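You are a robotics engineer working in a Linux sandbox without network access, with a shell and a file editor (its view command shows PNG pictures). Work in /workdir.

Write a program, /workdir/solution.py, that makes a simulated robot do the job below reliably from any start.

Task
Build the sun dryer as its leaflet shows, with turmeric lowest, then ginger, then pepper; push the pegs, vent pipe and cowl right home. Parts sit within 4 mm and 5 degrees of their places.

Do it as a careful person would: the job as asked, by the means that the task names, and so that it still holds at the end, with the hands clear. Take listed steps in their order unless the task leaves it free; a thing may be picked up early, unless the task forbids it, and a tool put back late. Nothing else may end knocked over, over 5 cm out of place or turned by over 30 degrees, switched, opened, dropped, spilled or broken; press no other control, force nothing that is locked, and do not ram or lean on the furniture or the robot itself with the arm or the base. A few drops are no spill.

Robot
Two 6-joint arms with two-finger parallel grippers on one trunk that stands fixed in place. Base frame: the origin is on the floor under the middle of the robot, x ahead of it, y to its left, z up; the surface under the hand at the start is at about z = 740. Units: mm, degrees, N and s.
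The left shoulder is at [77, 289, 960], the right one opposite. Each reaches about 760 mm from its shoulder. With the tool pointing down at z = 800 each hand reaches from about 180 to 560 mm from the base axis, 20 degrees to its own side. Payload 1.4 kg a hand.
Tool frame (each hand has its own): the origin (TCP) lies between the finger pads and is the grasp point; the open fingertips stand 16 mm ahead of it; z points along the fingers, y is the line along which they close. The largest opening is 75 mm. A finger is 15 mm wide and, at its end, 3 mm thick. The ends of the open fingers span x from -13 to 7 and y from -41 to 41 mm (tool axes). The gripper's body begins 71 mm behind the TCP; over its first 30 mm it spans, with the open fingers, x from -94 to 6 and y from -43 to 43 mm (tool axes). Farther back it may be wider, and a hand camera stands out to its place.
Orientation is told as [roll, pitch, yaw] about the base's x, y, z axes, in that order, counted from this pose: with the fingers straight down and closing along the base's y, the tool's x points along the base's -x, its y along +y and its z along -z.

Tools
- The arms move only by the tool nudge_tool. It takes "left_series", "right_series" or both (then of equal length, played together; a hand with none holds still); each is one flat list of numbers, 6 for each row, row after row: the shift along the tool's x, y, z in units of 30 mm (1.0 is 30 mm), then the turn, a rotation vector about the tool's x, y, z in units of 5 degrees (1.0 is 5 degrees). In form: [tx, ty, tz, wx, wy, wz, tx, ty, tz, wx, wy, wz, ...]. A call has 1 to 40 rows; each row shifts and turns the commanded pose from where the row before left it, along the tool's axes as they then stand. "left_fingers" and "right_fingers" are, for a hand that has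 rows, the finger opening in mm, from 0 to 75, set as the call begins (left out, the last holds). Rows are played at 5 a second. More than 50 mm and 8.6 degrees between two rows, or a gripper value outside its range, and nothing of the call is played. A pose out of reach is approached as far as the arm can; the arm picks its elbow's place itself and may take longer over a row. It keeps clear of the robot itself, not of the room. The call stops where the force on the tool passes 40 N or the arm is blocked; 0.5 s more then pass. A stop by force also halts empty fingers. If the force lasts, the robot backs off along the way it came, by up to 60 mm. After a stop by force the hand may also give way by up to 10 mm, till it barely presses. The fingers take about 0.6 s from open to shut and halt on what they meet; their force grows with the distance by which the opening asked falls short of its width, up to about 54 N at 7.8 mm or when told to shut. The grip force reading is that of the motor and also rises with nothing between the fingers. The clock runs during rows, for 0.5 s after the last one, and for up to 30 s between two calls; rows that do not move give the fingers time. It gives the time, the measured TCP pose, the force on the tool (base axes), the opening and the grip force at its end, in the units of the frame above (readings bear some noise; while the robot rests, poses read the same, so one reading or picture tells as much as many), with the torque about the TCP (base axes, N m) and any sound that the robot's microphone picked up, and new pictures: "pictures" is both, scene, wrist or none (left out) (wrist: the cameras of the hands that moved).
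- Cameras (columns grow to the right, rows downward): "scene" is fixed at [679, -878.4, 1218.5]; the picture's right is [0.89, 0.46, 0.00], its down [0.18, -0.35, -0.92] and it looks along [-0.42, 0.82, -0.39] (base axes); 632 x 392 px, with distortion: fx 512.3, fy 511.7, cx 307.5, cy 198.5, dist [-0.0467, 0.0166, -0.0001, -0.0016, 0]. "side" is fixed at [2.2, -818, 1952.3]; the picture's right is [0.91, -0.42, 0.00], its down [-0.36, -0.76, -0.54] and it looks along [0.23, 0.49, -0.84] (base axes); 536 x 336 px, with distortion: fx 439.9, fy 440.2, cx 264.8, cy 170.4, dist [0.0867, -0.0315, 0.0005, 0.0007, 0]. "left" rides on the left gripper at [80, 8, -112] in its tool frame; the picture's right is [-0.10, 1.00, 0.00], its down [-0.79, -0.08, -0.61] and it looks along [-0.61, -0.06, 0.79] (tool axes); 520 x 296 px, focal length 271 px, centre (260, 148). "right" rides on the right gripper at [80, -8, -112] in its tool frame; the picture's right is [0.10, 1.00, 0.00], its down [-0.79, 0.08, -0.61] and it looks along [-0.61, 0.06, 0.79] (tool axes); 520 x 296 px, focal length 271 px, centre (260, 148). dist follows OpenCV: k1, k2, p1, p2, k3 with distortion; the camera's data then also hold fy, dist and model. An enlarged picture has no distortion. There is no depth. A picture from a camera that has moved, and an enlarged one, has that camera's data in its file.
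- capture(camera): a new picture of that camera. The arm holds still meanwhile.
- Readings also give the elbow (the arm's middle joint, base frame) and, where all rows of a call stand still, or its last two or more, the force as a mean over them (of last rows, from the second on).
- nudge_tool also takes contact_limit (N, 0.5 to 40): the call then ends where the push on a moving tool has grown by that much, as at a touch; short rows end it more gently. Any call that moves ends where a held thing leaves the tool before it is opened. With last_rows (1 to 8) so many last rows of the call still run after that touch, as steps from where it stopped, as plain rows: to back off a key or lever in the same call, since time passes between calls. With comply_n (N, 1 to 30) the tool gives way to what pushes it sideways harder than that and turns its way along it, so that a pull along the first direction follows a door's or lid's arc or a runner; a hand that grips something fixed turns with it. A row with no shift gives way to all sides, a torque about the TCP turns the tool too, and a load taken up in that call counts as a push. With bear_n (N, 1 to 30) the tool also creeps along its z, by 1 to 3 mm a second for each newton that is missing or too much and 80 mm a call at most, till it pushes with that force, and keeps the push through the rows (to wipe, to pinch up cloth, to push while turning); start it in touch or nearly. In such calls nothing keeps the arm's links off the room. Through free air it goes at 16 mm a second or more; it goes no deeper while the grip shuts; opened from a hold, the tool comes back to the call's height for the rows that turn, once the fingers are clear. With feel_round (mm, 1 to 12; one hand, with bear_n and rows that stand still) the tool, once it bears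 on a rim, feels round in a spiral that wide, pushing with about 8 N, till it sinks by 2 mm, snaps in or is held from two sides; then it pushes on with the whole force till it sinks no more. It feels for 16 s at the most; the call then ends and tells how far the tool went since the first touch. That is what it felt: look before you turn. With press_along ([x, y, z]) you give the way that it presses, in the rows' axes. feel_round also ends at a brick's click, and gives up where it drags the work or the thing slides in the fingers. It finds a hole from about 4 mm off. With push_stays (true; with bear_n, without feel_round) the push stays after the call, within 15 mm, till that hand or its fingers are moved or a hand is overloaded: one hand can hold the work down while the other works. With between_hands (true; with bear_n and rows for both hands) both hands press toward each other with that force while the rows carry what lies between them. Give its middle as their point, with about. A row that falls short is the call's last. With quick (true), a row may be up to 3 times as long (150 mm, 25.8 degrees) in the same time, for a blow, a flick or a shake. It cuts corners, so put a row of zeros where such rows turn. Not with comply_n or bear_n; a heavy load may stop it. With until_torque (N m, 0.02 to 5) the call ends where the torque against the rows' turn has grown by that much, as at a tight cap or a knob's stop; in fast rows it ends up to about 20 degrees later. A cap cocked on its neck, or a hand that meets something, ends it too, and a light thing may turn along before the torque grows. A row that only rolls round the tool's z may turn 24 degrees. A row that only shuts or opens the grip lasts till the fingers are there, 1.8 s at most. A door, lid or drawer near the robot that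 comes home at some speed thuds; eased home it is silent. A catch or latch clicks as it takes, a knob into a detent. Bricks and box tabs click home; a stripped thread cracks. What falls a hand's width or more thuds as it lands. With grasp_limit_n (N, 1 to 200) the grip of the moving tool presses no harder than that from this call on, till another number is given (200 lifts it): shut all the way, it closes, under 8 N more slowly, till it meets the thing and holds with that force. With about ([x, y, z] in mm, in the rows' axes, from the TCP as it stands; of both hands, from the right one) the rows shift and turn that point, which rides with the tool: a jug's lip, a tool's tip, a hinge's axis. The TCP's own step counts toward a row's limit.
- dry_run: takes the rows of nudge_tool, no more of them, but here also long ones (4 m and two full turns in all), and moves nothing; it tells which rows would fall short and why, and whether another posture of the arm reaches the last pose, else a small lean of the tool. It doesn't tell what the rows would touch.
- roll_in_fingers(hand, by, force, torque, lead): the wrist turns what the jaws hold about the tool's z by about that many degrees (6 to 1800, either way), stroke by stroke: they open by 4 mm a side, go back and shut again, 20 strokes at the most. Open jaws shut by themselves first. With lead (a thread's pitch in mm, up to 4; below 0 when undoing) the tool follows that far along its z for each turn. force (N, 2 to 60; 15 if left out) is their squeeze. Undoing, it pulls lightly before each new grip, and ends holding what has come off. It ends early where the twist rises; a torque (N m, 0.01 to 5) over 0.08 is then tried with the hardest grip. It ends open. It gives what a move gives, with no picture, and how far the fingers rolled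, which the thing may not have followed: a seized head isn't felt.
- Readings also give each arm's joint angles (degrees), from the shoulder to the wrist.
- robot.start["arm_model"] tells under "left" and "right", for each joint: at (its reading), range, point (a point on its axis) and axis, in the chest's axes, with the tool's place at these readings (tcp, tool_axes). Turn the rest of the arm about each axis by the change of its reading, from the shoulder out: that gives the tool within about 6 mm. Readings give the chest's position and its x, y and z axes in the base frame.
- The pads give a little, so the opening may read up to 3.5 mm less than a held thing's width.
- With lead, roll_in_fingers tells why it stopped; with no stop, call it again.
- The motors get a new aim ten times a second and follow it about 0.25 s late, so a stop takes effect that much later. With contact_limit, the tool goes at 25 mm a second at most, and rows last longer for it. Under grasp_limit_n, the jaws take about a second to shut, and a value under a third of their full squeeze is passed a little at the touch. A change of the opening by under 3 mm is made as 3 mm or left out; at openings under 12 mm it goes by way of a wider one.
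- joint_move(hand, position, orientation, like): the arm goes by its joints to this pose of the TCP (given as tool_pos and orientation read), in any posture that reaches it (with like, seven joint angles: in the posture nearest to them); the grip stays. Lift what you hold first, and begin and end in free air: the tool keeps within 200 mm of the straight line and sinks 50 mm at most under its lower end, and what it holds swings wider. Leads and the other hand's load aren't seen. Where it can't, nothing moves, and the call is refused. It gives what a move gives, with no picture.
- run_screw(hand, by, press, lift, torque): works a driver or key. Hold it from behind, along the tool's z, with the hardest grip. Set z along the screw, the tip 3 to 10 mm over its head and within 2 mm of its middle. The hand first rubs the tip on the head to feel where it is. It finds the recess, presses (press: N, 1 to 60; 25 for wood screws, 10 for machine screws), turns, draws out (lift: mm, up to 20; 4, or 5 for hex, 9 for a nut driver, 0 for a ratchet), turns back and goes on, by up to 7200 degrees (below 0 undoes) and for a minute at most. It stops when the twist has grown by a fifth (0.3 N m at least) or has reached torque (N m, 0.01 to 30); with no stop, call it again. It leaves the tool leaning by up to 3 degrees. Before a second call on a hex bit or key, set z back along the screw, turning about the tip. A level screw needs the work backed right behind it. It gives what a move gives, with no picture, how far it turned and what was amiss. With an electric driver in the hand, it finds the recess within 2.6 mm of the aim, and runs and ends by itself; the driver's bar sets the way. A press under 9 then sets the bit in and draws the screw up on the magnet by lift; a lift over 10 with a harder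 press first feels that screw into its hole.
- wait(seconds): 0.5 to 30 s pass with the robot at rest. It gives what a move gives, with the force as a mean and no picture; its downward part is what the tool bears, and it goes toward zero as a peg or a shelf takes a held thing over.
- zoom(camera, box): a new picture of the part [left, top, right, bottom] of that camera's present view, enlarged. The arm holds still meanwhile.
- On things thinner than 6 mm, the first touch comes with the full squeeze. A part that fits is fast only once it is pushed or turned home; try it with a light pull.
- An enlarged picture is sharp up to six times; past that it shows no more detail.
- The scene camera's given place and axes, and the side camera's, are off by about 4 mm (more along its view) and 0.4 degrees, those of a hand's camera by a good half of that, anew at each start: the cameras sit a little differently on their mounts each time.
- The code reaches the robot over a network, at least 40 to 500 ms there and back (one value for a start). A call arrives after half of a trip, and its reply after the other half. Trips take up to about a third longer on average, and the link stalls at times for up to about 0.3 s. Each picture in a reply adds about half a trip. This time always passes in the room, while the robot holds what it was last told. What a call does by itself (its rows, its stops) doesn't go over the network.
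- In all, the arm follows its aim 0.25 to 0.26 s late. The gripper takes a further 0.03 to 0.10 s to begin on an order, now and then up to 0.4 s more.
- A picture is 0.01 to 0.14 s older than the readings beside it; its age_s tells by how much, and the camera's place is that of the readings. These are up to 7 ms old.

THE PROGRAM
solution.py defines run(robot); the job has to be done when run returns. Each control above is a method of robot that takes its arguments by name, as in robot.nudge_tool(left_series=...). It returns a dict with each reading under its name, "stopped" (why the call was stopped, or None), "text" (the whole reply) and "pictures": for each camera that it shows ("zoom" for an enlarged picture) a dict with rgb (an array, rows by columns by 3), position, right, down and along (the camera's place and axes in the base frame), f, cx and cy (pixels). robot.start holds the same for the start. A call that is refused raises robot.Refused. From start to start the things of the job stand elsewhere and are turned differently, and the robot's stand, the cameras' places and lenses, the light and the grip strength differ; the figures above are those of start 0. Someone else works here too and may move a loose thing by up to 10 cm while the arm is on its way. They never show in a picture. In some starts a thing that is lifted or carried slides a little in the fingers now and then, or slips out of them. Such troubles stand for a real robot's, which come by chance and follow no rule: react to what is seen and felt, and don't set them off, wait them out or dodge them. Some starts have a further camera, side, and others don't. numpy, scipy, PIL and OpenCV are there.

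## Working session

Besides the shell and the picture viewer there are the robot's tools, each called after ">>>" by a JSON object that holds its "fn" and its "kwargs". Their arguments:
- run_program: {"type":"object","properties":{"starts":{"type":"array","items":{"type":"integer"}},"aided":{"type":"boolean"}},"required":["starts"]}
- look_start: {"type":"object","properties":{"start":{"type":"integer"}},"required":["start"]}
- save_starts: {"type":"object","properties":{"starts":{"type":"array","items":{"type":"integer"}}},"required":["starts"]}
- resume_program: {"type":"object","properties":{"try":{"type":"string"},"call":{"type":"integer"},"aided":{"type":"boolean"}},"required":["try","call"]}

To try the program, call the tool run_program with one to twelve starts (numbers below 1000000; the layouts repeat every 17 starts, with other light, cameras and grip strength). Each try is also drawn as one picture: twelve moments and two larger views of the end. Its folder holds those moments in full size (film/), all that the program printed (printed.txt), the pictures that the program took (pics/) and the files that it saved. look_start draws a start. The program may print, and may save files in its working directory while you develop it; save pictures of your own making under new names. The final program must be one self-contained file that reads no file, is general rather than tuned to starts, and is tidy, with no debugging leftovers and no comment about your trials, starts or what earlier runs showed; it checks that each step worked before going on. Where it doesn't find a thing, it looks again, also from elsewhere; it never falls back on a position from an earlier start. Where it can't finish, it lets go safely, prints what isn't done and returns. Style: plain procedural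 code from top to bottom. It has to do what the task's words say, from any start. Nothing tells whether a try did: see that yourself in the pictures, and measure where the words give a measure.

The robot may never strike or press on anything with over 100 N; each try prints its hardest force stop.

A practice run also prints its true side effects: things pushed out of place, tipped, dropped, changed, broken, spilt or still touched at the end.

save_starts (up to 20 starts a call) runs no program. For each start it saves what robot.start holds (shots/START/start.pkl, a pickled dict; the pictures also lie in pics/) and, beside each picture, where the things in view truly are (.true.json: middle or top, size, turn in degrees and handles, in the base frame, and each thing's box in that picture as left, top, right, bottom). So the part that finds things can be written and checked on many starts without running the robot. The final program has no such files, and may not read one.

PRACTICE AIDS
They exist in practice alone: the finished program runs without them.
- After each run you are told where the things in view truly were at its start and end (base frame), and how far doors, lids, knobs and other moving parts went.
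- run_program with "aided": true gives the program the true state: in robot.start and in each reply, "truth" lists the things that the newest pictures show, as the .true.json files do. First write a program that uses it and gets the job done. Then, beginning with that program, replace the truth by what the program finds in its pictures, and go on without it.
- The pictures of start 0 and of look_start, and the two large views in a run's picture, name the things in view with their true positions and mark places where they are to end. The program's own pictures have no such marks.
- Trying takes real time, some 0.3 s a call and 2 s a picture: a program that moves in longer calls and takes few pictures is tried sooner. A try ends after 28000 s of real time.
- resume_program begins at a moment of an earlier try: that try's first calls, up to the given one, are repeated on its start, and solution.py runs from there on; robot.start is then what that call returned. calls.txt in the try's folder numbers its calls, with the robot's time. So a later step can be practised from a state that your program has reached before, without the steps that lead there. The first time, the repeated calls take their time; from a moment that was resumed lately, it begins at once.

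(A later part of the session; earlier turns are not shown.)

View /workdir/runs/003_start0/film.png

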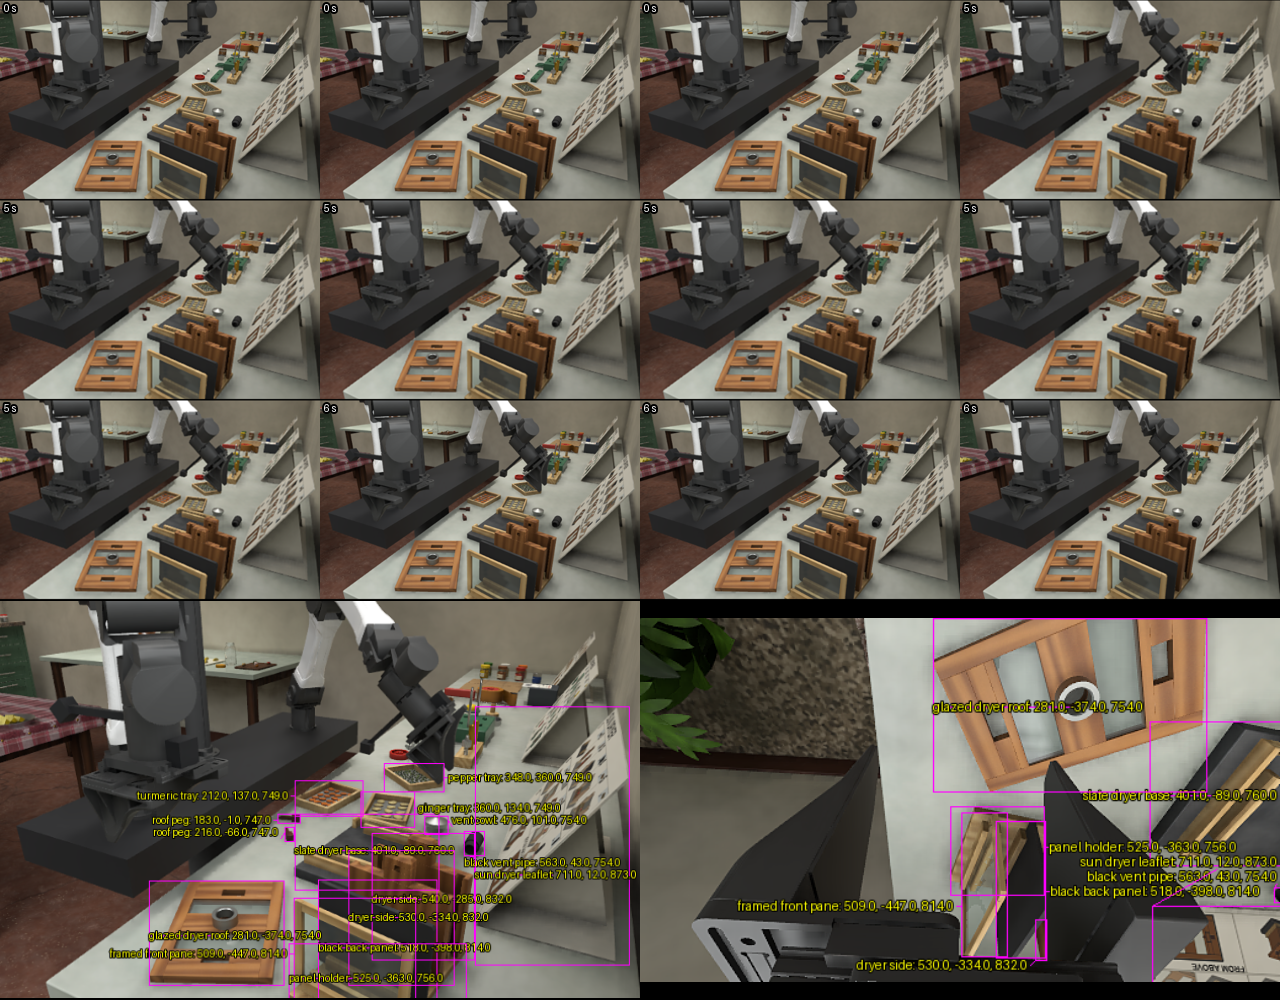

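```bash
cd /workdir; cat > solution.py <<'E'
import numpy as np
def run(robot):
    for b in ([10,60,130,135],[100,60,220,135],[30,110,150,185],[110,110,230,185],[60,170,180,245],[130,140,250,215]):
        r=robot.zoom(camera='scene',box=b)
    for b in ([210,150,360,240],[240,90,390,180],[120,215,230,285],[330,190,410,250],[330,135,430,195],[230,235,350,305]):
        r=robot.zoom(camera='scene',box=b)
E
cat > mont.py <<'E'
import sys
from PIL import Image, ImageDraw
def mont(files,out,cols=2,scale=1,label=True):
    ims=[Image.open(f).convert('RGB') for f in files]
    W=max(i.width for i in ims);H=max(i.height for i in ims)
    rows=(len(ims)+cols-1)//cols
    m=Image.new('RGB',(W*cols,H*rows))
    d=ImageDraw.Draw(m)
    for k,i in enumerate(ims):
        m.paste(i,(k%cols*W,k//cols*H))
        if label: d.text((k%cols*W+3,k//cols*H+3),files[k].split('/')[-1][:-4],fill=(255,255,0))
    if scale!=1: m=m.resize((int(m.width*scale),int(m.height*scale)),Image.LANCZOS)
    m.save(out)
if __name__=='__main__':
    mont(sys.argv[4:],sys.argv[1],int(sys.argv[2]),float(sys.argv[3]))
E
python3 mont.py /tmp/m.png 3 1 runs/003_start0/pics/00[3-9]*.png runs/003_start0/pics/01*.png
```

```text
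(no output)
```

View /tmp/m.png

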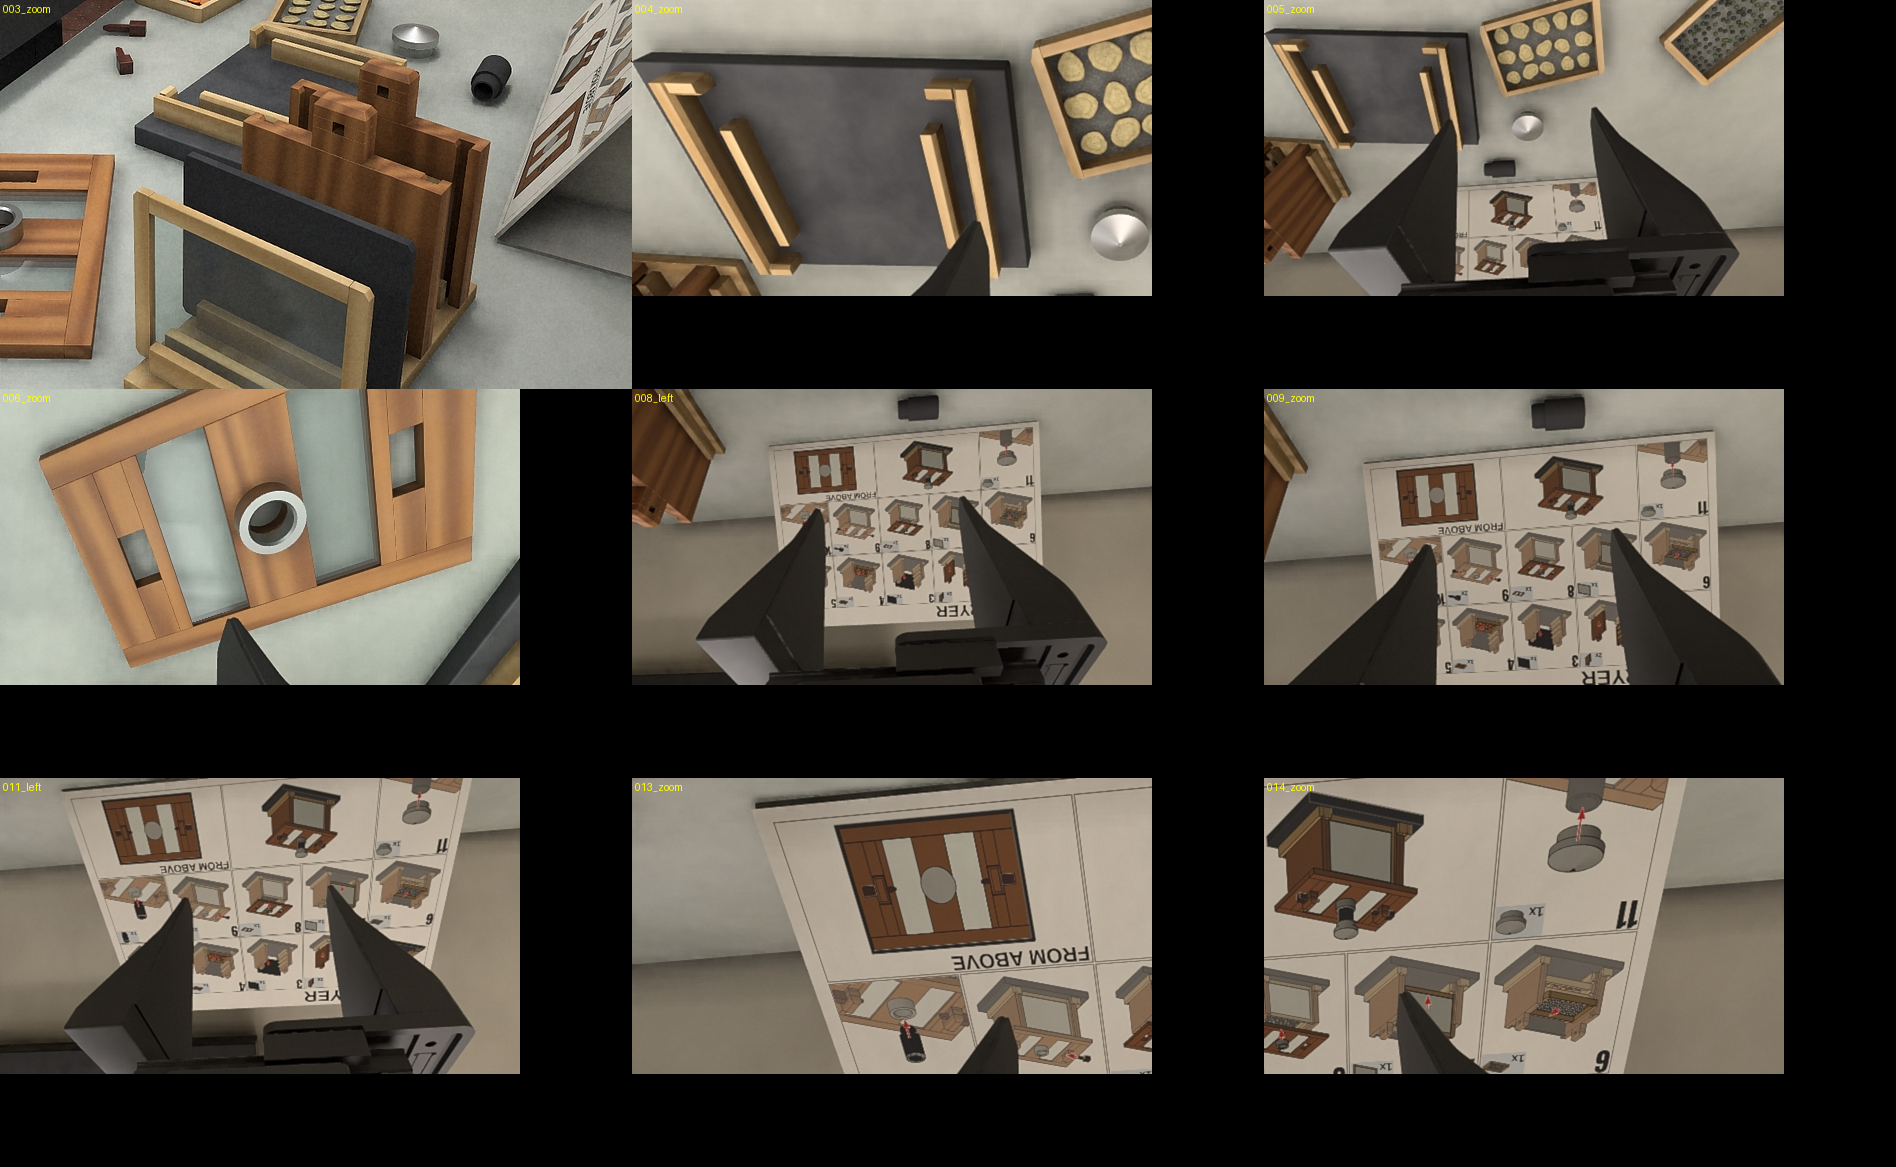

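>>> {"fn": "run_program", "kwargs": {"starts": [1], "aided": true}}

```text
start 1: the program ran to its end; ended at 2 s after 12 calls; force stops 0; side effects: none; picture: runs/004_start1/film.png
truly, at the start (base frame, mm): slate dryer base middle [485.0, -80.0, 760.0], turned 69.0 degrees; dryer side middle [609.0, -291.0, 832.0], turned -112.0 degrees; dryer side middle [590.0, -338.0, 832.0], turned 68.0 degrees; black back panel middle [566.0, -398.0, 814.0], turned -22.0 degrees; turmeric tray middle [337.0, 176.0, 749.0], turned 162.0 degrees; ginger tray middle [501.0, 157.0, 749.0], turned -86.0 degrees; pepper tray middle [385.0, 371.0, 749.0], turned 82.0 degrees; framed front pane middle [547.0, -444.0, 814.0], turned -22.0 degrees; glazed dryer roof middle [356.0, -403.0, 754.0], turned -97.0 degrees; roof peg middle [291.0, 32.0, 747.0], turned 11.0 degrees; roof peg middle [318.0, -119.0, 747.0], turned -176.0 degrees; black vent pipe middle [617.0, 193.0, 754.0], turned -61.0 degrees; vent cowl middle [601.0, 283.0, 754.0], turned -101.0 degrees; panel holder middle [579.0, -365.0, 756.0], turned -112.0 degrees; red handwheel middle [360.0, 525.0, 748.0], turned -90.0 degrees
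truly, at the end (base frame, mm): slate dryer base middle [485.0, -80.0, 760.0], turned 69.0 degrees; dryer side middle [609.0, -291.0, 832.0], turned -112.0 degrees; dryer side middle [590.0, -338.0, 832.0], turned 68.0 degrees; black back panel middle [566.0, -398.0, 814.0], turned -22.0 degrees; turmeric tray middle [337.0, 176.0, 749.0], turned 162.0 degrees; ginger tray middle [501.0, 157.0, 749.0], turned -86.0 degrees; pepper tray middle [385.0, 371.0, 749.0], turned 82.0 degrees; framed front pane middle [547.0, -444.0, 814.0], turned -22.0 degrees; glazed dryer roof middle [356.0, -403.0, 754.0], turned -97.0 degrees; roof peg middle [291.0, 32.0, 747.0], turned 11.0 degrees; roof peg middle [318.0, -119.0, 747.0], turned -176.0 degrees; black vent pipe middle [617.0, 193.0, 754.0], turned -61.0 degrees; vent cowl middle [601.0, 283.0, 754.0], turned -101.0 degrees; panel holder middle [579.0, -365.0, 756.0], turned -112.0 degrees; red handwheel middle [360.0, 525.0, 748.0], turned -90.0 degrees
```

```bash
cd /workdir; python3 mont.py /tmp/m.png 2 1.4 runs/004_start1/pics/00[1-6]_zoom.png; python3 mont.py /tmp/m2.png 2 1.2 runs/004_start1/pics/00[7-9]_zoom.png runs/004_start1/pics/01*_zoom.png
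```

```text
(no output)
```

View /tmp/m.png

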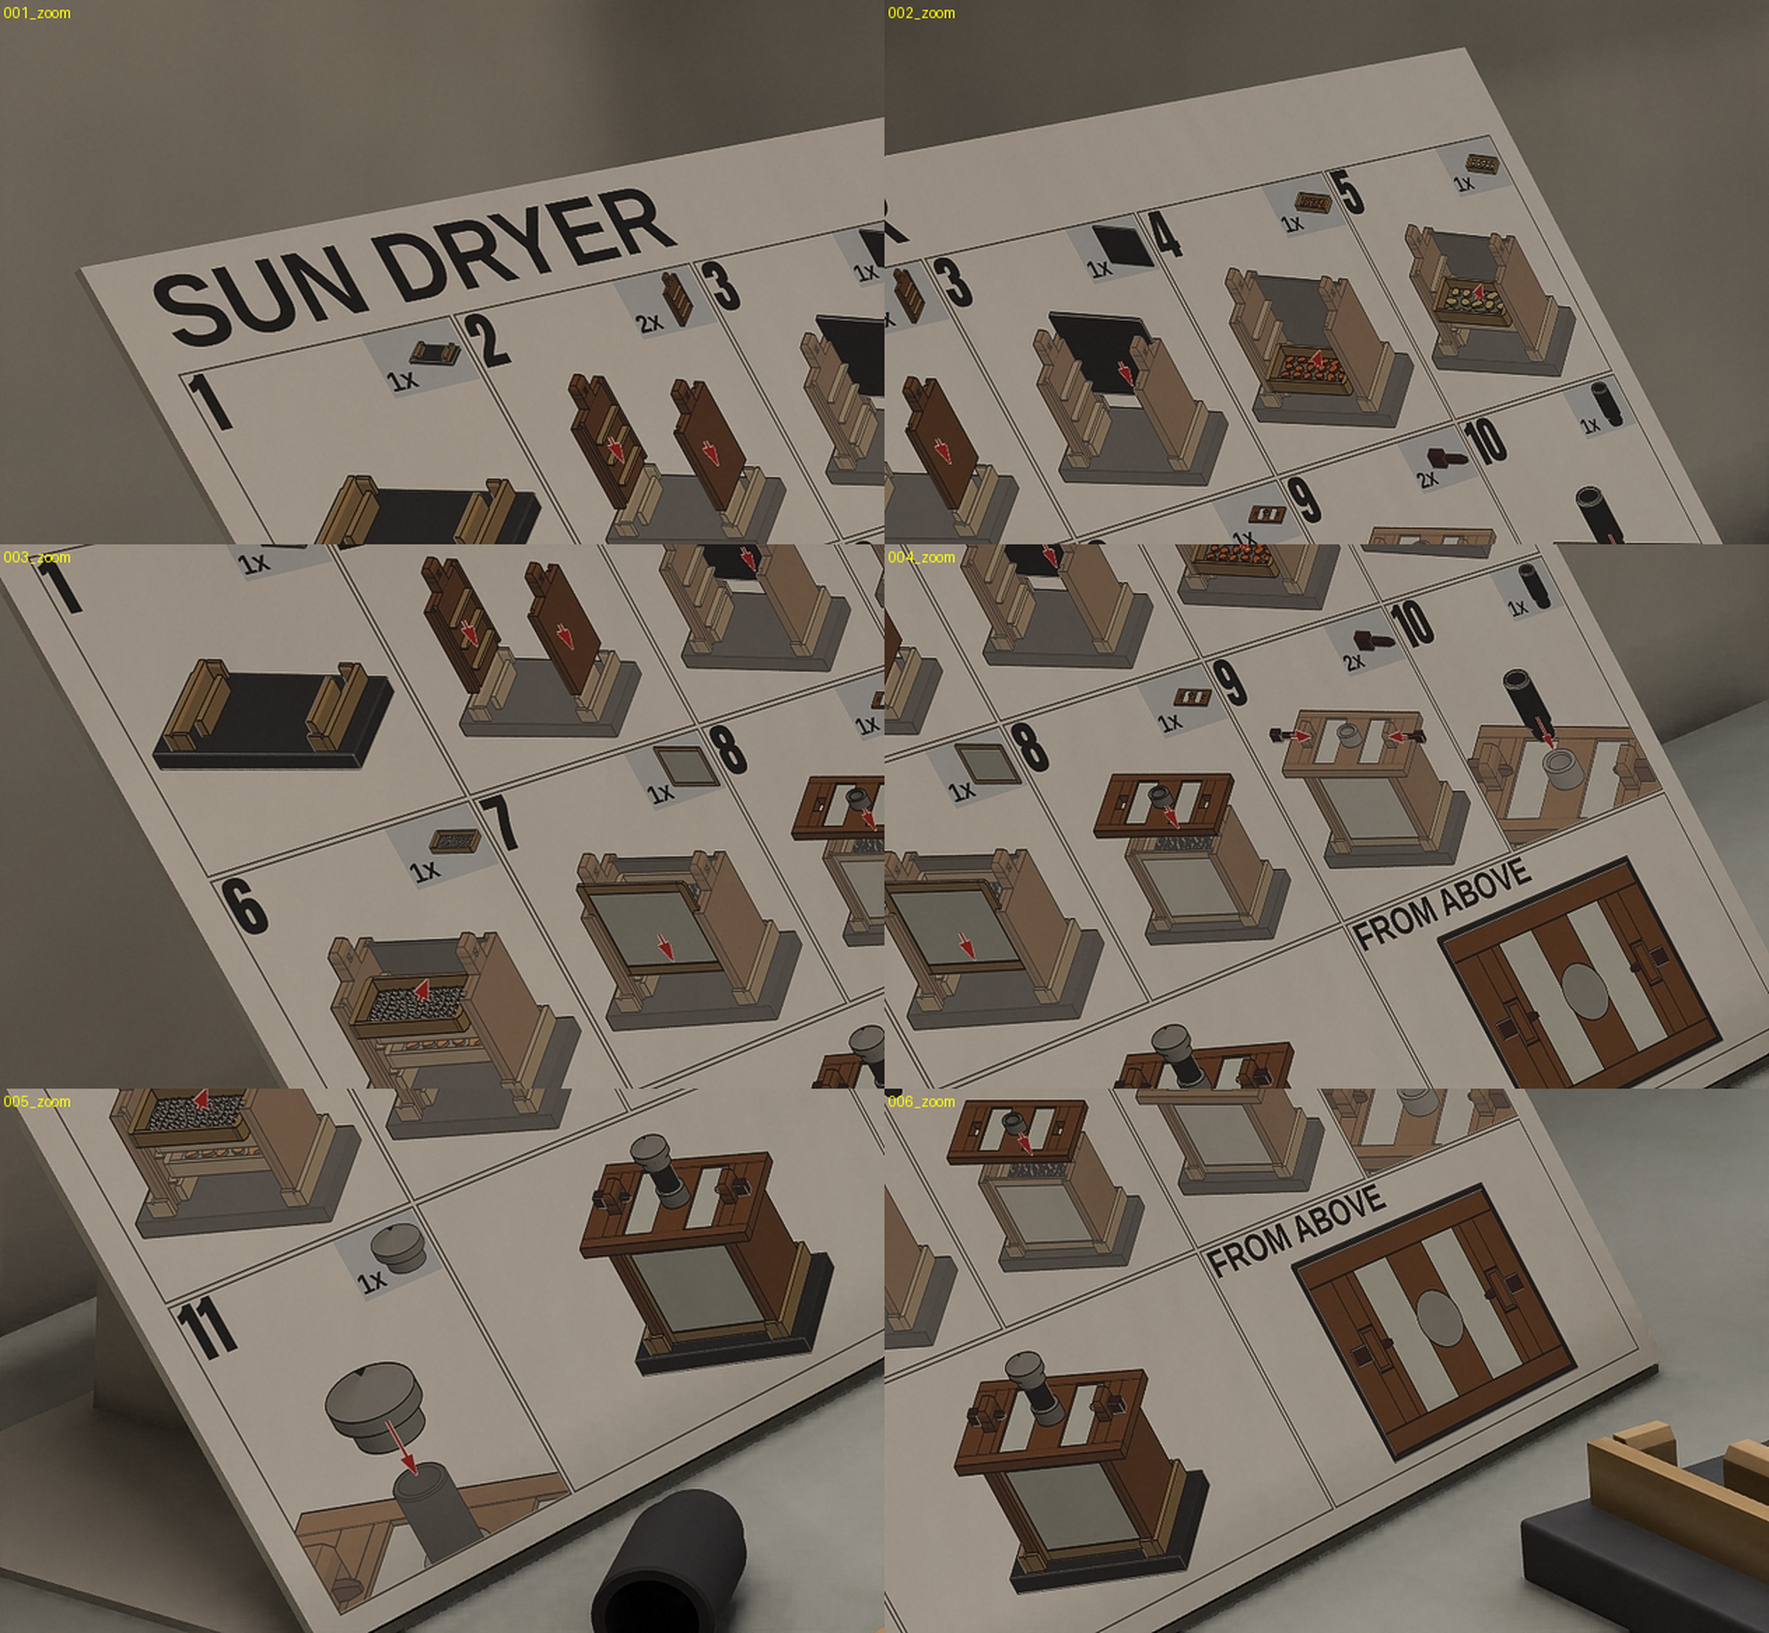

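View /tmp/m2.png

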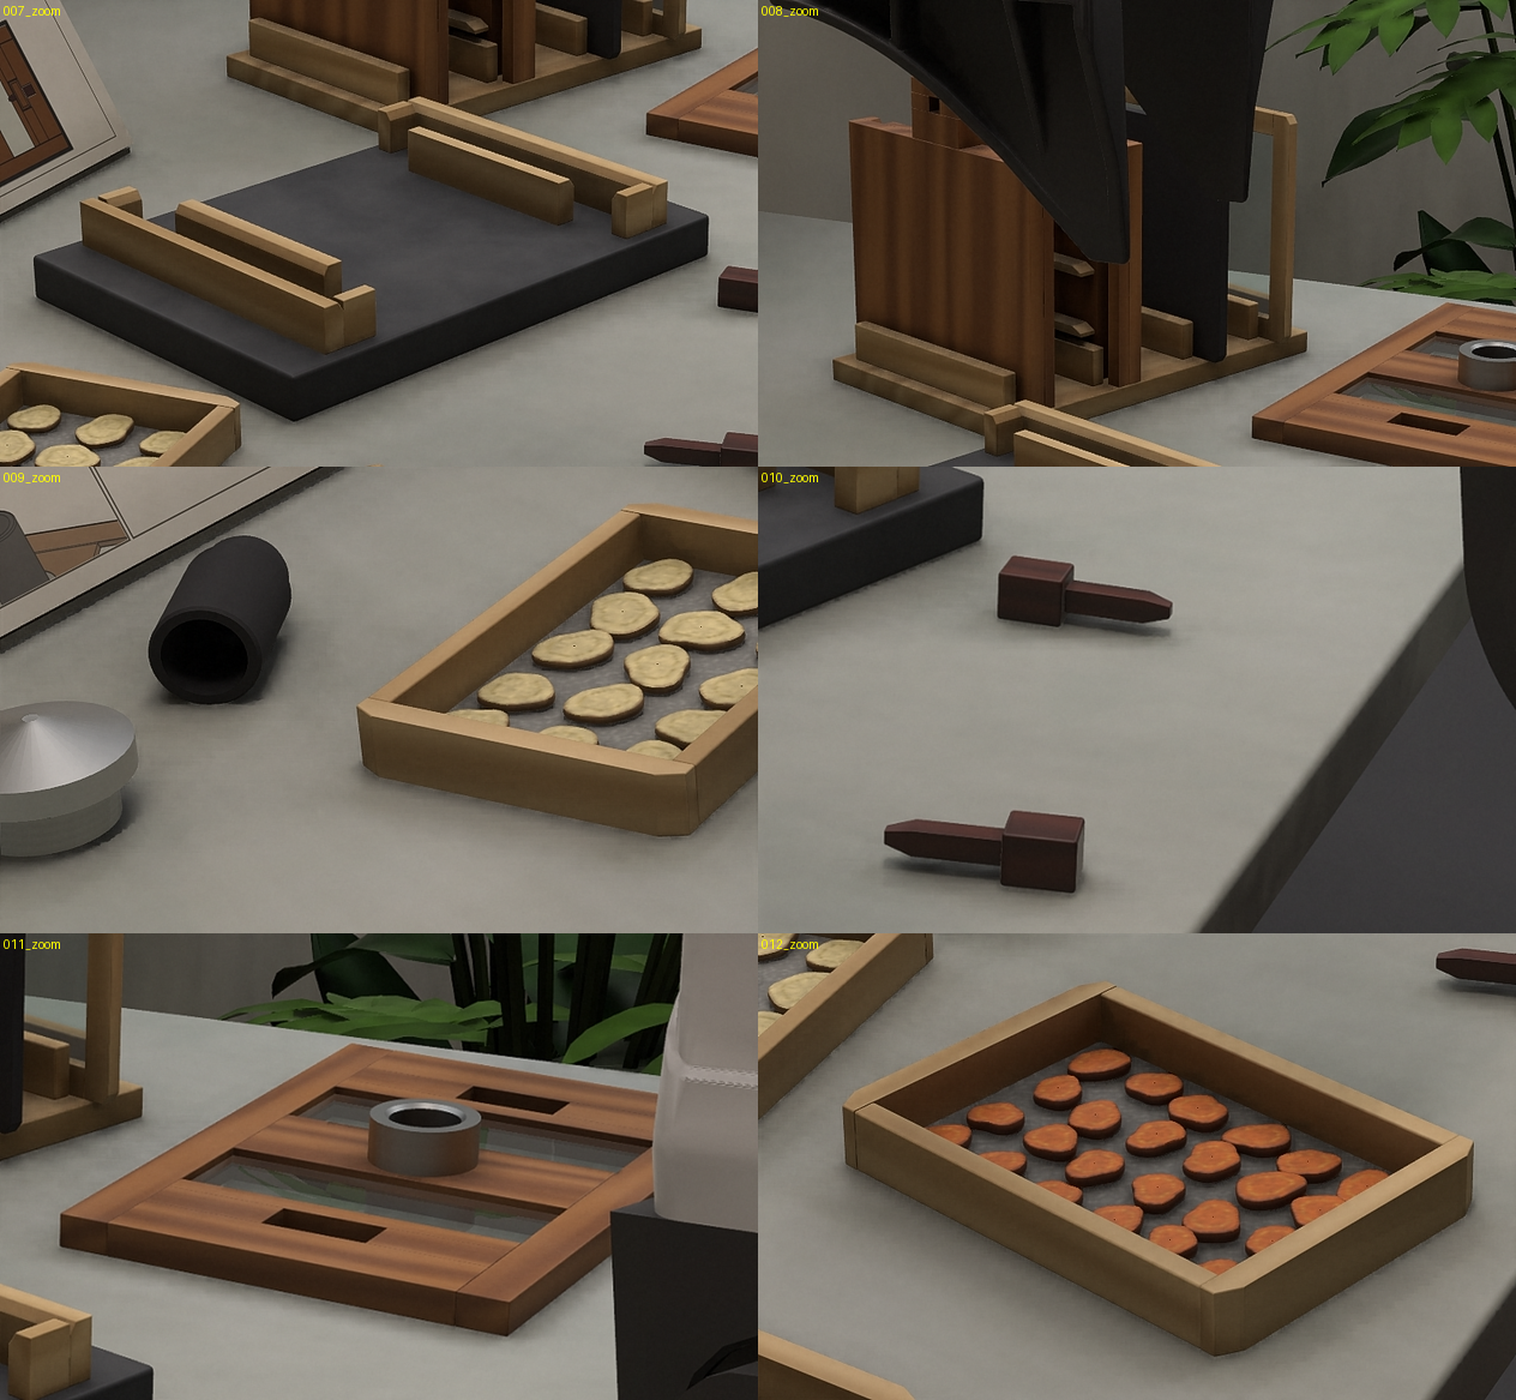

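```bash
cd /workdir; cat > /tmp/k.py <<'E'
import pickle,numpy as np
from scipy.spatial.transform import Rotation as Ro
np.set_printoptions(precision=3,suppress=True,linewidth=150)
def fk(m,q):
    T=np.eye(4);pts=[];ax=[]
    for a,p,d in zip(m['axis'],m['point'],np.array(q)-m['at']):
        a=np.array(a);p=np.array(p)
        pts.append(T[:3,:3]@p+T[:3,3]);ax.append(T[:3,:3]@a)
        if np.linalg.norm(a)<.5: continue
        R=Ro.from_rotvec(a/np.linalg.norm(a)*np.radians(d)).as_matrix()
        M=np.eye(4);M[:3,:3]=R;M[:3,3]=p-R@p;T=T@M
    E=np.eye(4);E[:3,:3]=np.array(m['tool_axes']).T;E[:3,3]=m['tcp']
    return T@E,np.array(pts),np.array(ax)
for s in (0,1,6,13):
    d=pickle.load(open(f'shots/{s}/start.pkl','rb'))
    for h in('left','right'):
        T,p,a=fk(d['arm_model'][h],[0,0,0,90,0,90,0])
        print(s,h);print(T[:3]);
        if s==0: print(np.hstack([p,a]))
E
python3 /tmp/k.py
```

```text
0 left
[[ -0.      0.      1.    565.364]
 [ -0.      1.     -0.    299.955]
 [ -1.     -0.     -0.    280.037]]
[[ 60.    300.    -40.9     0.      0.     -1.   ]
 [ 79.981 300.006   0.      0.      1.      0.   ]
 [ 79.981 300.006   0.      0.      0.      0.   ]
 [ 80.008 299.92  263.977   0.      1.      0.   ]
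 [325.033 299.969 324.063   0.      1.     -0.   ]
 [399.081 299.993 363.575   0.     -0.      1.   ]
 [434.333 299.964 324.047  -1.      0.      0.   ]]
0 right
[[   0.      -0.       1.     565.38 ]
 [   0.       1.      -0.    -299.986]
 [  -1.       0.      -0.     280.05 ]]
[[  60.    -300.     -40.9      0.       0.       1.   ]
 [  80.041 -300.003    0.      -0.       1.       0.   ]
 [  80.041 -300.003    0.       0.       0.       0.   ]
 [  79.999 -300.009  263.992   -0.       1.       0.   ]
 [ 325.011 -299.989  324.051   -0.       1.       0.   ]
 [ 399.025 -299.98   363.467   -0.      -0.      -1.   ]
 [ 434.312 -299.97   324.055    1.      -0.      -0.   ]]
1 left
[[  0.      0.      1.    565.284]
 [ -0.      1.     -0.    299.951]
 [ -1.     -0.      0.    280.151]]
1 right
[[   0.      -0.       1.     565.244]
 [  -0.       1.       0.    -299.988]
 [  -1.      -0.       0.     280.028]]
6 left
[[  0.      0.      1.    565.318]
 [ -0.      1.     -0.    299.966]
 [ -1.     -0.      0.    280.044]]
6 right
[[   0.       0.       1.     565.273]
 [  -0.       1.      -0.    -300.088]
 [  -1.      -0.       0.     280.054]]
13 left
[[ -0.     -0.      1.    565.31 ]
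 [  0.      1.      0.    299.95 ]
 [ -1.      0.     -0.    280.013]]
13 right
[[  -0.      -0.       1.     565.242]
 [   0.       1.       0.    -299.932]
 [  -1.       0.      -0.     279.866]]
```

```bash
mkdir -p /workdir/dev; cd /workdir; cat > dev/kin.py <<'E'
import numpy as np
from scipy.spatial.transform import Rotation

DOWN = np.diag([-1.0, 1.0, -1.0])
SIGN = {'left': 1.0, 'right': -1.0}
Q_MIN = np.array([-148.0, -88.0, 2.0, -88.0, 2.0, -118.0])
Q_MAX = np.array([173.0, 118.0, 175.0, 88.0, 178.0, 118.0])

def rot(axis, deg):
    return Rotation.from_rotvec(np.radians(deg) * np.asarray(axis, float)).as_matrix()
def rx(d): 
    c,s=np.cos(np.radians(d)),np.sin(np.radians(d)); return np.array([[1,0,0],[0,c,-s],[0,s,c]])
def ry(d):
    c,s=np.cos(np.radians(d)),np.sin(np.radians(d)); return np.array([[c,0,s],[0,1,0],[-s,0,c]])
def rz(d):
    c,s=np.cos(np.radians(d)),np.sin(np.radians(d)); return np.array([[c,-s,0],[s,c,0],[0,0,1]])
def frame(p=(0,0,0), R=np.eye(3)):
    T=np.eye(4);T[:3,:3]=R;T[:3,3]=p;return T
def inv(T):
    return frame(-T[:3,:3].T@T[:3,3],T[:3,:3].T)
def from_rpy(p,o): return frame(p,rz(o[2])@ry(o[1])@rx(o[0])@DOWN)
def to_rpy(T): return Rotation.from_matrix(T[:3,:3]@DOWN).as_euler('xyz',degrees=True)
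def read_pose(r,h): return from_rpy(r[h+'_tool_pos'],r[h+'_orientation'])
def read_q(r,h): return np.array(r[h+'_joint angles'])[[0,1,3,4,5,6]]
def links(h,q):
    s=SIGN[h]
    T1=frame((60,300*s,960),rz(-s*q[0]))
    T2=T1@frame((20,0,0),ry(q[1]))
    T3=T2@frame((0,0,264),ry(q[2]-90))
    T4=T3@frame((245,0,60),ry(q[3]))
    T5=T4@frame((74,0,0),rz(s*(q[4]-90)))
    T6=T5@frame((0,0,0),rx(-s*q[5]))
    return T1,T2,T3,T4,T5,T6@frame((166.3,0,-44),ry(90))
def fk(h,q): return links(h,q)[-1]
def ik(h,T):
    s=SIGN[h]
    w=T[:3,3]-44*T[:3,0]-166.3*T[:3,2]-np.array([60,300*s,960])
    az=np.degrees(np.arctan2(w[1],w[0]))
    R=rz(-az)@T[:3,:3]
    z=R[:,2]
    b=np.degrees(np.arcsin(np.clip(z[1],-1,1)))
    pitch=np.degrees(np.arctan2(-z[2],z[0]))
    M=(ry(pitch)@rz(b)).T@R@ry(-90)
    roll=np.degrees(np.arctan2(M[2,1],M[1,1]))
    u=np.hypot(w[0],w[1])-20-74*np.cos(np.radians(pitch)); v=w[2]+74*np.sin(np.radians(pitch))
    d=np.hypot(u,v); L=np.hypot(245,60)
    c=(d*d-264**2-L*L)/(2*264*L)
    if abs(c)>1: return None
    e=np.arccos(c)
    q2=np.degrees(np.arctan2(u,v)-np.arctan2(L*np.sin(e),264+L*np.cos(e)))
    q3=np.degrees(e+np.arctan2(60,245))
    q4=(pitch-q2-q3+90+180)%360-180
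    return np.array([-s*az,q2,q3,q4,90+s*b,-s*roll])
def margin(q): return -99 if q is None else min((q-Q_MIN).min(),(Q_MAX-q).min())
def look_at(h,eye,target,yaw_hint=None,roll=0):
    pass
CAM={'left':frame((80,8,-112),np.array([[-0.10,1,0],[-0.79,-0.08,-0.61],[-0.61,-0.06,0.79]]).T)}
def cam_of(p):
    R=np.array([p['right'],p['down'],p['along']],float).T
    U,_,V=np.linalg.svd(R)
    return frame(p['position'],U@V)
E
cat > /tmp/k2.py <<'E'
import sys;sys.path.insert(0,'/workdir/dev')
from kin import *
import pickle
np.set_printoptions(precision=4,suppress=True,linewidth=150)
C={'left':[],'right':[]}
for s in range(17):
    d=pickle.load(open(f'shots/{s}/start.pkl','rb'))
    for h in('left','right'):
        q=read_q(d,h);T=read_pose(d,h);F=fk(h,q)
        if s<3: print(h,(F-T)[:3,3],to_rpy(F)-to_rpy(T),ik(h,T)-q)
        C[h].append(inv(T)@cam_of(d['pictures'][h]))
    print(s,[ (c,round(p['f'],1),p['cx'],p['cy'],p['rgb'].shape[:2]) for c,p in d['pictures'].items()])
for h in C: print(np.mean(C[h],0),'\n',np.std(C[h],0))
for h,q,p,o in (('left',[39.5,34.6,54.9,71.0,105.2,36.6],[428.0,20.5,1000.2],[0,-24.5,-.2]),('left',[38.4,33.3,87.5,21.2,115.8,29.4],[499.6,18.4,899],[-.3,-44.7,.1])):
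    print(fk(h,q)[:3,3]-p,to_rpy(fk(h,q))-o, ik(h,from_rpy(p,o))-q)
E
python3 /tmp/k2.py
```

```text
left [ 0.159   0.0308 -0.0458] [ 0.0035 -0.042   0.0998] [ 0.0168  0.0144 -0.0221  0.0412 -0.0251 -0.0831]
right [-0.0458  0.137   0.0618] [-0.0186  0.0418 -0.0007] [-0.0385  0.0063 -0.0002 -0.0284 -0.0401 -0.0391]
0 [('scene', 512.3, 307.5, 198.5, (392, 632)), ('right', 271.1, 260.0, 148.0, (296, 520)), ('left', 271.1, 260.0, 148.0, (296, 520)), ('side', 439.9, 264.8, 170.4, (336, 536))]
left [ 0.0144  0.3823 -0.205 ] [0.0825 0.089  0.    ] [ 0.0463 -0.0698  0.0174 -0.0635 -0.0351  0.0459]
right [0.2267 0.1074 0.0466] [-0.0436  0.0048  0.0994] [-0.076  -0.0041  0.014   0.0084 -0.0399  0.0235]
1 [('scene', 512.3, 307.5, 198.5, (392, 632)), ('right', 271.1, 260.0, 148.0, (296, 520)), ('left', 271.1, 260.0, 148.0, (296, 520)), ('side', 295.1, 264.8, 170.4, (336, 536))]
left [-0.141   0.0455  0.0366] [-0.0141 -0.0633 -0.0004] [-0.0115  0.0886 -0.0802  0.0549 -0.0141 -0.0112]
right [0.5862 0.0005 0.2004] [ 0.0139 -0.0246  0.0996] [-0.0446 -0.0904  0.1509 -0.0426  0.022   0.055 ]
2 [('scene', 512.3, 307.5, 198.5, (392, 632)), ('right', 271.1, 260.0, 148.0, (296, 520)), ('left', 271.1, 260.0, 148.0, (296, 520)), ('side', 326.6, 264.8, 170.4, (336, 536))]
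3 [('scene', 497.4, 307.5, 198.5, (392, 632)), ('right', 271.1, 260.0, 148.0, (296, 520)), ('left', 271.1, 260.0, 148.0, (296, 520)), ('side', 344.8, 264.8, 170.4, (336, 536))]
4 [('scene', 426.1, 307.5, 198.5, (392, 632)), ('right', 271.1, 260.0, 148.0, (296, 520)), ('left', 271.1, 260.0, 148.0, (296, 520)), ('side', 447.8, 264.8, 170.4, (336, 536))]
5 [('scene', 443.4, 307.5, 198.5, (392, 632)), ('right', 271.1, 260.0, 148.0, (296, 520)), ('left', 271.1, 260.0, 148.0, (296, 520)), ('side', 321.3, 264.8, 170.4, (336, 536))]
6 [('scene', 458.0, 307.5, 198.5, (392, 632)), ('right', 271.1, 260.0, 148.0, (296, 520)), ('left', 271.1, 260.0, 148.0, (296, 520)), ('side', 315.3, 264.8, 170.4, (336, 536))]
7 [('scene', 512.3, 307.5, 198.5, (392, 632)), ('right', 271.1, 260.0, 148.0, (296, 520)), ('left', 271.1, 260.0, 148.0, (296, 520)), ('side', 361.5, 264.8, 170.4, (336, 536))]
8 [('scene', 479.2, 307.5, 198.5, (392, 632)), ('right', 271.1, 260.0, 148.0, (296, 520)), ('left', 271.1, 260.0, 148.0, (296, 520)), ('side', 289.0, 264.8, 170.4, (336, 536))]
9 [('scene', 493.1, 307.5, 198.5, (392, 632)), ('right', 271.1, 260.0, 148.0, (296, 520)), ('left', 271.1, 260.0, 148.0, (296, 520)), ('side', 447.8, 264.8, 170.4, (336, 536))]
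10 [('scene', 512.3, 307.5, 198.5, (392, 632)), ('right', 271.1, 260.0, 148.0, (296, 520)), ('left', 271.1, 260.0, 148.0, (296, 520)), ('side', 378.9, 264.8, 170.4, (336, 536))]
11 [('scene', 439.8, 307.5, 198.5, (392, 632)), ('right', 271.1, 260.0, 148.0, (296, 520)), ('left', 271.1, 260.0, 148.0, (296, 520)), ('side', 286.7, 264.8, 170.4, (336, 536))]
12 [('scene', 512.3, 307.5, 198.5, (392, 632)), ('right', 271.1, 260.0, 148.0, (296, 520)), ('left', 271.1, 260.0, 148.0, (296, 520)), ('side', 312.9, 264.8, 170.4, (336, 536))]
13 [('scene', 500.6, 307.5, 198.5, (392, 632)), ('right', 271.1, 260.0, 148.0, (296, 520)), ('left', 271.1, 260.0, 148.0, (296, 520)), ('side', 447.8, 264.8, 170.4, (336, 536))]
14 [('scene', 506.5, 307.5, 198.5, (392, 632)), ('right', 271.1, 260.0, 148.0, (296, 520)), ('left', 271.1, 260.0, 148.0, (296, 520)), ('side', 332.0, 264.8, 170.4, (336, 536))]
15 [('scene', 491.0, 307.5, 198.5, (392, 632)), ('right', 271.1, 260.0, 148.0, (296, 520)), ('left', 271.1, 260.0, 148.0, (296, 520)), ('side', 377.9, 264.8, 170.4, (336, 536))]
16 [('scene', 512.3, 307.5, 198.5, (392, 632)), ('right', 271.1, 260.0, 148.0, (296, 520)), ('left', 271.1, 260.0, 148.0, (296, 520)), ('side', 320.0, 264.8, 170.4, (336, 536))]
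[[  -0.0975   -0.787    -0.6091   79.4224]
 [   0.9952   -0.0772   -0.0596    7.7197]
 [  -0.0001   -0.6121    0.7908 -111.5848]
 [   0.        0.        0.        1.    ]] 
 [[0.0009 0.0005 0.0007 0.4081]
 [0.0001 0.0012 0.0007 0.5816]
 [0.001  0.0007 0.0005 0.2725]
 [0.     0.     0.     0.    ]]
[[   0.0973   -0.7871   -0.6091   79.4468]
 [   0.9953    0.0768    0.0598   -7.7757]
 [  -0.0003   -0.6121    0.7908 -112.2802]
 [   0.        0.        0.        1.    ]] 
 [[0.0008 0.0004 0.0006 0.6894]
 [0.0001 0.001  0.0009 0.6147]
 [0.0011 0.0006 0.0004 0.1612]
 [0.     0.     0.     0.    ]]
[-0.15   -0.0342 -0.0641] [-0.0383 -0.0409 -0.0649] [-0.0114  0.1266 -0.2315  0.1763  0.0241  0.0674]
[0.3511 0.4411 0.4357] [ 0.0227 -0.1083  0.0325] [ 0.0378  0.066  -0.0585  0.0868 -0.0697  0.0453]
```

```bash
cd /workdir; cat > dev/explore.py <<'E'
import sys;sys.path.insert(0,'/workdir/dev')
from kin import *
import pickle
def cam_tool(h):
    s=SIGN[h]
    R=np.array([[-0.0975*s,-0.787,-0.6091],[0.9952,-0.0772*s,-0.0596*s],[0,-0.6121,0.7908]])
    U,_,V=np.linalg.svd(R)
    return frame((79.5,7.75*s,-112),U@V)
def view_pose(h,target,elev,azim,dist,pix=(260,60),zmin=770,boxes=()):
    """camera sits at azimuth azim from the target"""
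    d=-np.array([np.cos(np.radians(elev))*np.cos(np.radians(azim)),np.cos(np.radians(elev))*np.sin(np.radians(azim)),np.sin(np.radians(elev))])
    eye=np.array(target)-d*dist
    ray=np.array([pix[0]-260,pix[1]-148,271.1]);ray/=np.linalg.norm(ray)
    R0=Rotation.align_vectors([d],[ray])[0].as_matrix()
    best=None
    pts=np.array([[x,y,z] for x,y,z in [(0,41,16),(0,-41,16),(-94,50,-71),(-94,-50,-71),(95,0,-105),(-80,0,-200),(-44,0,-280),(6,50,-71),(6,-50,-71)]])
    for a in range(0,360,5):
        C=frame(eye,rot(d,a)@R0);T=C@inv(cam_tool(h));q=ik(h,T);m=margin(q)
        if m<4: continue
        P=pts@T[:3,:3].T+T[:3,3]
        if P[:,2].min()<zmin: continue
        if any((np.hypot(P[:,0]-b[0],P[:,1]-b[1])<b[2]).__and__(P[:,2]<b[3]).any() for b in boxes): continue
        if (P[:,0]>640).any(): continue
        sc=min(m,20)-abs(q[5])*.1-abs(q[4]-90)*.1
        if best is None or sc>best[0]: best=(sc,T,q)
    return best and best[1]
def jm(robot,h,T):
    return robot.joint_move(hand=h,position=[float(v) for v in T[:3,3]],orientation=[float(v) for v in to_rpy(T)])
def truth(r,name,k=0):
    L=[t for t in r['truth'] if t['name']==name]
    return L[k]
E
cat > solution.py <<'E'
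import sys;sys.path.insert(0,'/workdir/dev')
from explore import *
LOG=[]
def run(robot):
    st=robot.start
    print(type(st['truth']),st['truth'] if not isinstance(st['truth'],list) else len(st['truth']))
    boxes=[(525,-363,190,950)]
    def shot(h,tag,target,elev,azim,dist,zooms,zmin=810):
        T=view_pose(h,target,elev,azim,dist,boxes=boxes,zmin=zmin)
        if T is None: print('no view',tag,elev,azim);return
        try: r=jm(robot,h,T)
        except robot.Refused as e: print('refused',tag,e);return
        r=robot.wait(seconds=.5)
        p=robot.capture(camera=h)['pictures'][h]
        print(tag,elev,azim,dist,read_q(r,h),r['stopped'])
        LOG.append(dict(tag=tag,h=h,r={k:v for k,v in r.items() if k!='pictures'},pic=p))
        for z in zooms:
            w=260/z;hh=148/z;cy=max(60,hh)
            p=robot.zoom(camera=h,box=[260-w,cy-hh,260+w,cy+hh])['pictures']['zoom']
            LOG.append(dict(tag=tag,h=h,r={k:v for k,v in r.items() if k!='pictures'},pic=p))
    robot.nudge_tool(left_series=[0,0,-2,0,0,0][:2]+[-1.5,0,0,0],right_series=[0,0,-1.5,0,0,0])
    for e,a,d in ((88,180,300),(60,180,330),(60,110,330),(45,150,330)):
        shot('left','base',(401,-89,770),e,a,d,[1.8])
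    shot('left','slot',(412,-10,770),88,180,190,[1.8])
    shot('left','slot',(412,-10,770),60,180,200,[2.2])
    for e,a in((88,180),(55,180),(55,100)):
        shot('left','tray',(360,134,750),e,a,220,[2])
    for e,a in((88,180),(60,180),(60,90)):
        shot('left','cowl',(476,101,755),e,a,200,[4])
        shot('left','pipe',(563,43,755),e,a,200,[4])
    for e,a in((88,180),(60,0),(60,90)):
        shot('left','peg',(216,-66,747),e,a,200,[4])
    jm(robot,'left',from_rpy((300,300,1000),(0,0,0)))
    for e,a,d in ((88,180,300),(60,180,300),(60,90,300),(60,-90,300)):
        shot('right','roof',(281,-374,752),e,a,d,[1.8])
    for e,a,d in ((88,170,200),(75,170,200),(60,170,220),(60,120,220),(45,170,260),(60,-120,220)):
        shot('right','sides',(535,-310,890),e,a,d,[1.8],zmin=930)
    for e,a,d in ((70,170,220),(50,-130,260),(50,-100,260)):
        shot('right','panes',(513,-422,850),e,a,d,[1.5],zmin=900)
    pickle.dump(LOG,open('geo0.pkl','wb'))
E
```

```text
(no output)
```

>>> {"fn": "run_program", "kwargs": {"starts": [0], "aided": true}}

```text
start 0: the program ran to its end; ended at 66 s after 82 calls; force stops 0; side effects: none; picture: runs/005_start0/film.png
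truly, at the start (base frame, mm): slate dryer base middle [401.0, -89.0, 760.0], turned -98.0 degrees; dryer side middle [540.0, -285.0, 832.0], turned -101.0 degrees; dryer side middle [530.0, -334.0, 832.0], turned 79.0 degrees; black back panel middle [518.0, -398.0, 814.0], turned -11.0 degrees; turmeric tray middle [212.0, 137.0, 749.0], turned -102.0 degrees; ginger tray middle [360.0, 134.0, 749.0], turned -81.0 degrees; pepper tray middle [348.0, 360.0, 749.0], turned -43.0 degrees; framed front pane middle [509.0, -447.0, 814.0], turned -11.0 degrees; glazed dryer roof middle [281.0, -374.0, 754.0], turned -64.0 degrees; roof peg middle [216.0, -66.0, 747.0], turned 131.0 degrees; roof peg middle [183.0, -1.0, 747.0], turned -157.0 degrees; black vent pipe middle [563.0, 43.0, 754.0], turned -92.0 degrees; vent cowl middle [476.0, 101.0, 754.0], turned -147.0 degrees; panel holder middle [525.0, -363.0, 756.0], turned -101.0 degrees; sun dryer leaflet middle [711.0, 12.0, 873.0], turned -90.0 degrees
truly, at the end (base frame, mm): slate dryer base middle [401.0, -89.0, 760.0], turned -98.0 degrees; dryer side middle [540.0, -285.0, 832.0], turned -101.0 degrees; dryer side middle [530.0, -334.0, 832.0], turned 79.0 degrees; black back panel middle [518.0, -398.0, 814.0], turned -11.0 degrees; turmeric tray middle [212.0, 137.0, 749.0], turned -102.0 degrees; ginger tray middle [360.0, 134.0, 749.0], turned -81.0 degrees; pepper tray middle [348.0, 360.0, 749.0], turned -43.0 degrees; framed front pane middle [509.0, -447.0, 814.0], turned -11.0 degrees; glazed dryer roof middle [281.0, -374.0, 754.0], turned -64.0 degrees; roof peg middle [216.0, -66.0, 747.0], turned 131.0 degrees; black vent pipe middle [563.0, 43.0, 754.0], turned -92.0 degrees; vent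 cowl middle [476.0, 101.0, 754.0], turned -147.0 degrees; panel holder middle [525.0, -363.0, 756.0], turned -101.0 degrees; red handwheel middle [260.0, 525.0, 748.0], turned -90.0 degrees; press spindle middle [445.0, 545.0, 785.0], turned -90.0 degrees; press beam middle [350.0, 595.0, 750.0], turned -90.0 degrees
<class 'list'> 15
base 88 180 300 [ 64.7  45.2  57.9  71.3 110.8 -98. ] None
base 60 180 330 [50.1 32.7 68.  66.  94.3 76.6] None
base 60 110 330 [ 52.2  35.1  63.6  67.2  94.3 -35. ] None
base 45 150 330 [ 69.4  27.9  85.9  50.6 120.1   0. ] None
slot 88 180 190 [25.6 56.  61.5 66.4 72.2 77.7] None
slot 60 180 200 [42.4 53.9 55.6 65.1 99.5 37.8] None
tray 88 180 220 [ 44.8  45.8  79.7  67.9 104.4 -34.7] None
tray 55 180 220 [ 42.   23.8 109.5  40.5 109.8  16.1] None
tray 55 100 220 [ 16.9  32.   97.3  52.1  69.3 -27.3] None
no view cowl 88 180
no view pipe 88 180
cowl 60 180 200 [28.7 51.3 63.6 57.7 99.8 18.6] None
no view pipe 60 180
cowl 60 90 200 [ 25.2  55.5  55.6  67.2  79.2 -49.7] None
no view pipe 60 90
no view peg 88 180
no view peg 60 0
no view peg 60 90
roof 88 180 300 [  7.5   9.7 113.2  68.  104.9 -42.4] None
roof 60 180 300 [-17.2 -19.9 134.8  54.3  90.1 -19.9] None
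roof 60 90 300 [ 44.3  28.8 119.9  67.7 125.6 -38.7] None
roof 60 -90 300 [-24.2   7.3 111.4  70.4  82.4 -95.3] None
no view sides 88 170
no view sides 75 170
sides 60 170 220 [-12.4  35.3  60.6  69.9  76.8  41.9] None
sides 60 120 220 [-4.3 28.  70.  67.9 95.  85.3] None
sides 45 170 260 [  7.6  19.4  77.8  59.5 104.2   2.1] None
sides 60 -120 220 [  1.7  25.9  73.2  64.6  84.8 -81.5] None
no view panes 70 170
panes 50 -130 260 [-22.4  29.   69.5  69.6  72.3 -77.9] None
no view panes 50 -100
```

```bash
cd /workdir; ls runs; ls runs/005*/ ; ls runs/005*/pics | wc -l
```

```text
002_start1
003_start0
004_start1
005_start0
calls.txt
film
film.png
geo0.pkl
pics
printed.txt
solution.py
88
```

```bash
cd /workdir; Z=(runs/005_start0/pics/*zoom.png); echo ${#Z[@]}; python3 mont.py /tmp/m.png 3 1 ${Z[@]:0:11}; python3 mont.py /tmp/m2.png 3 1 ${Z[@]:11}
```

```text
20
```

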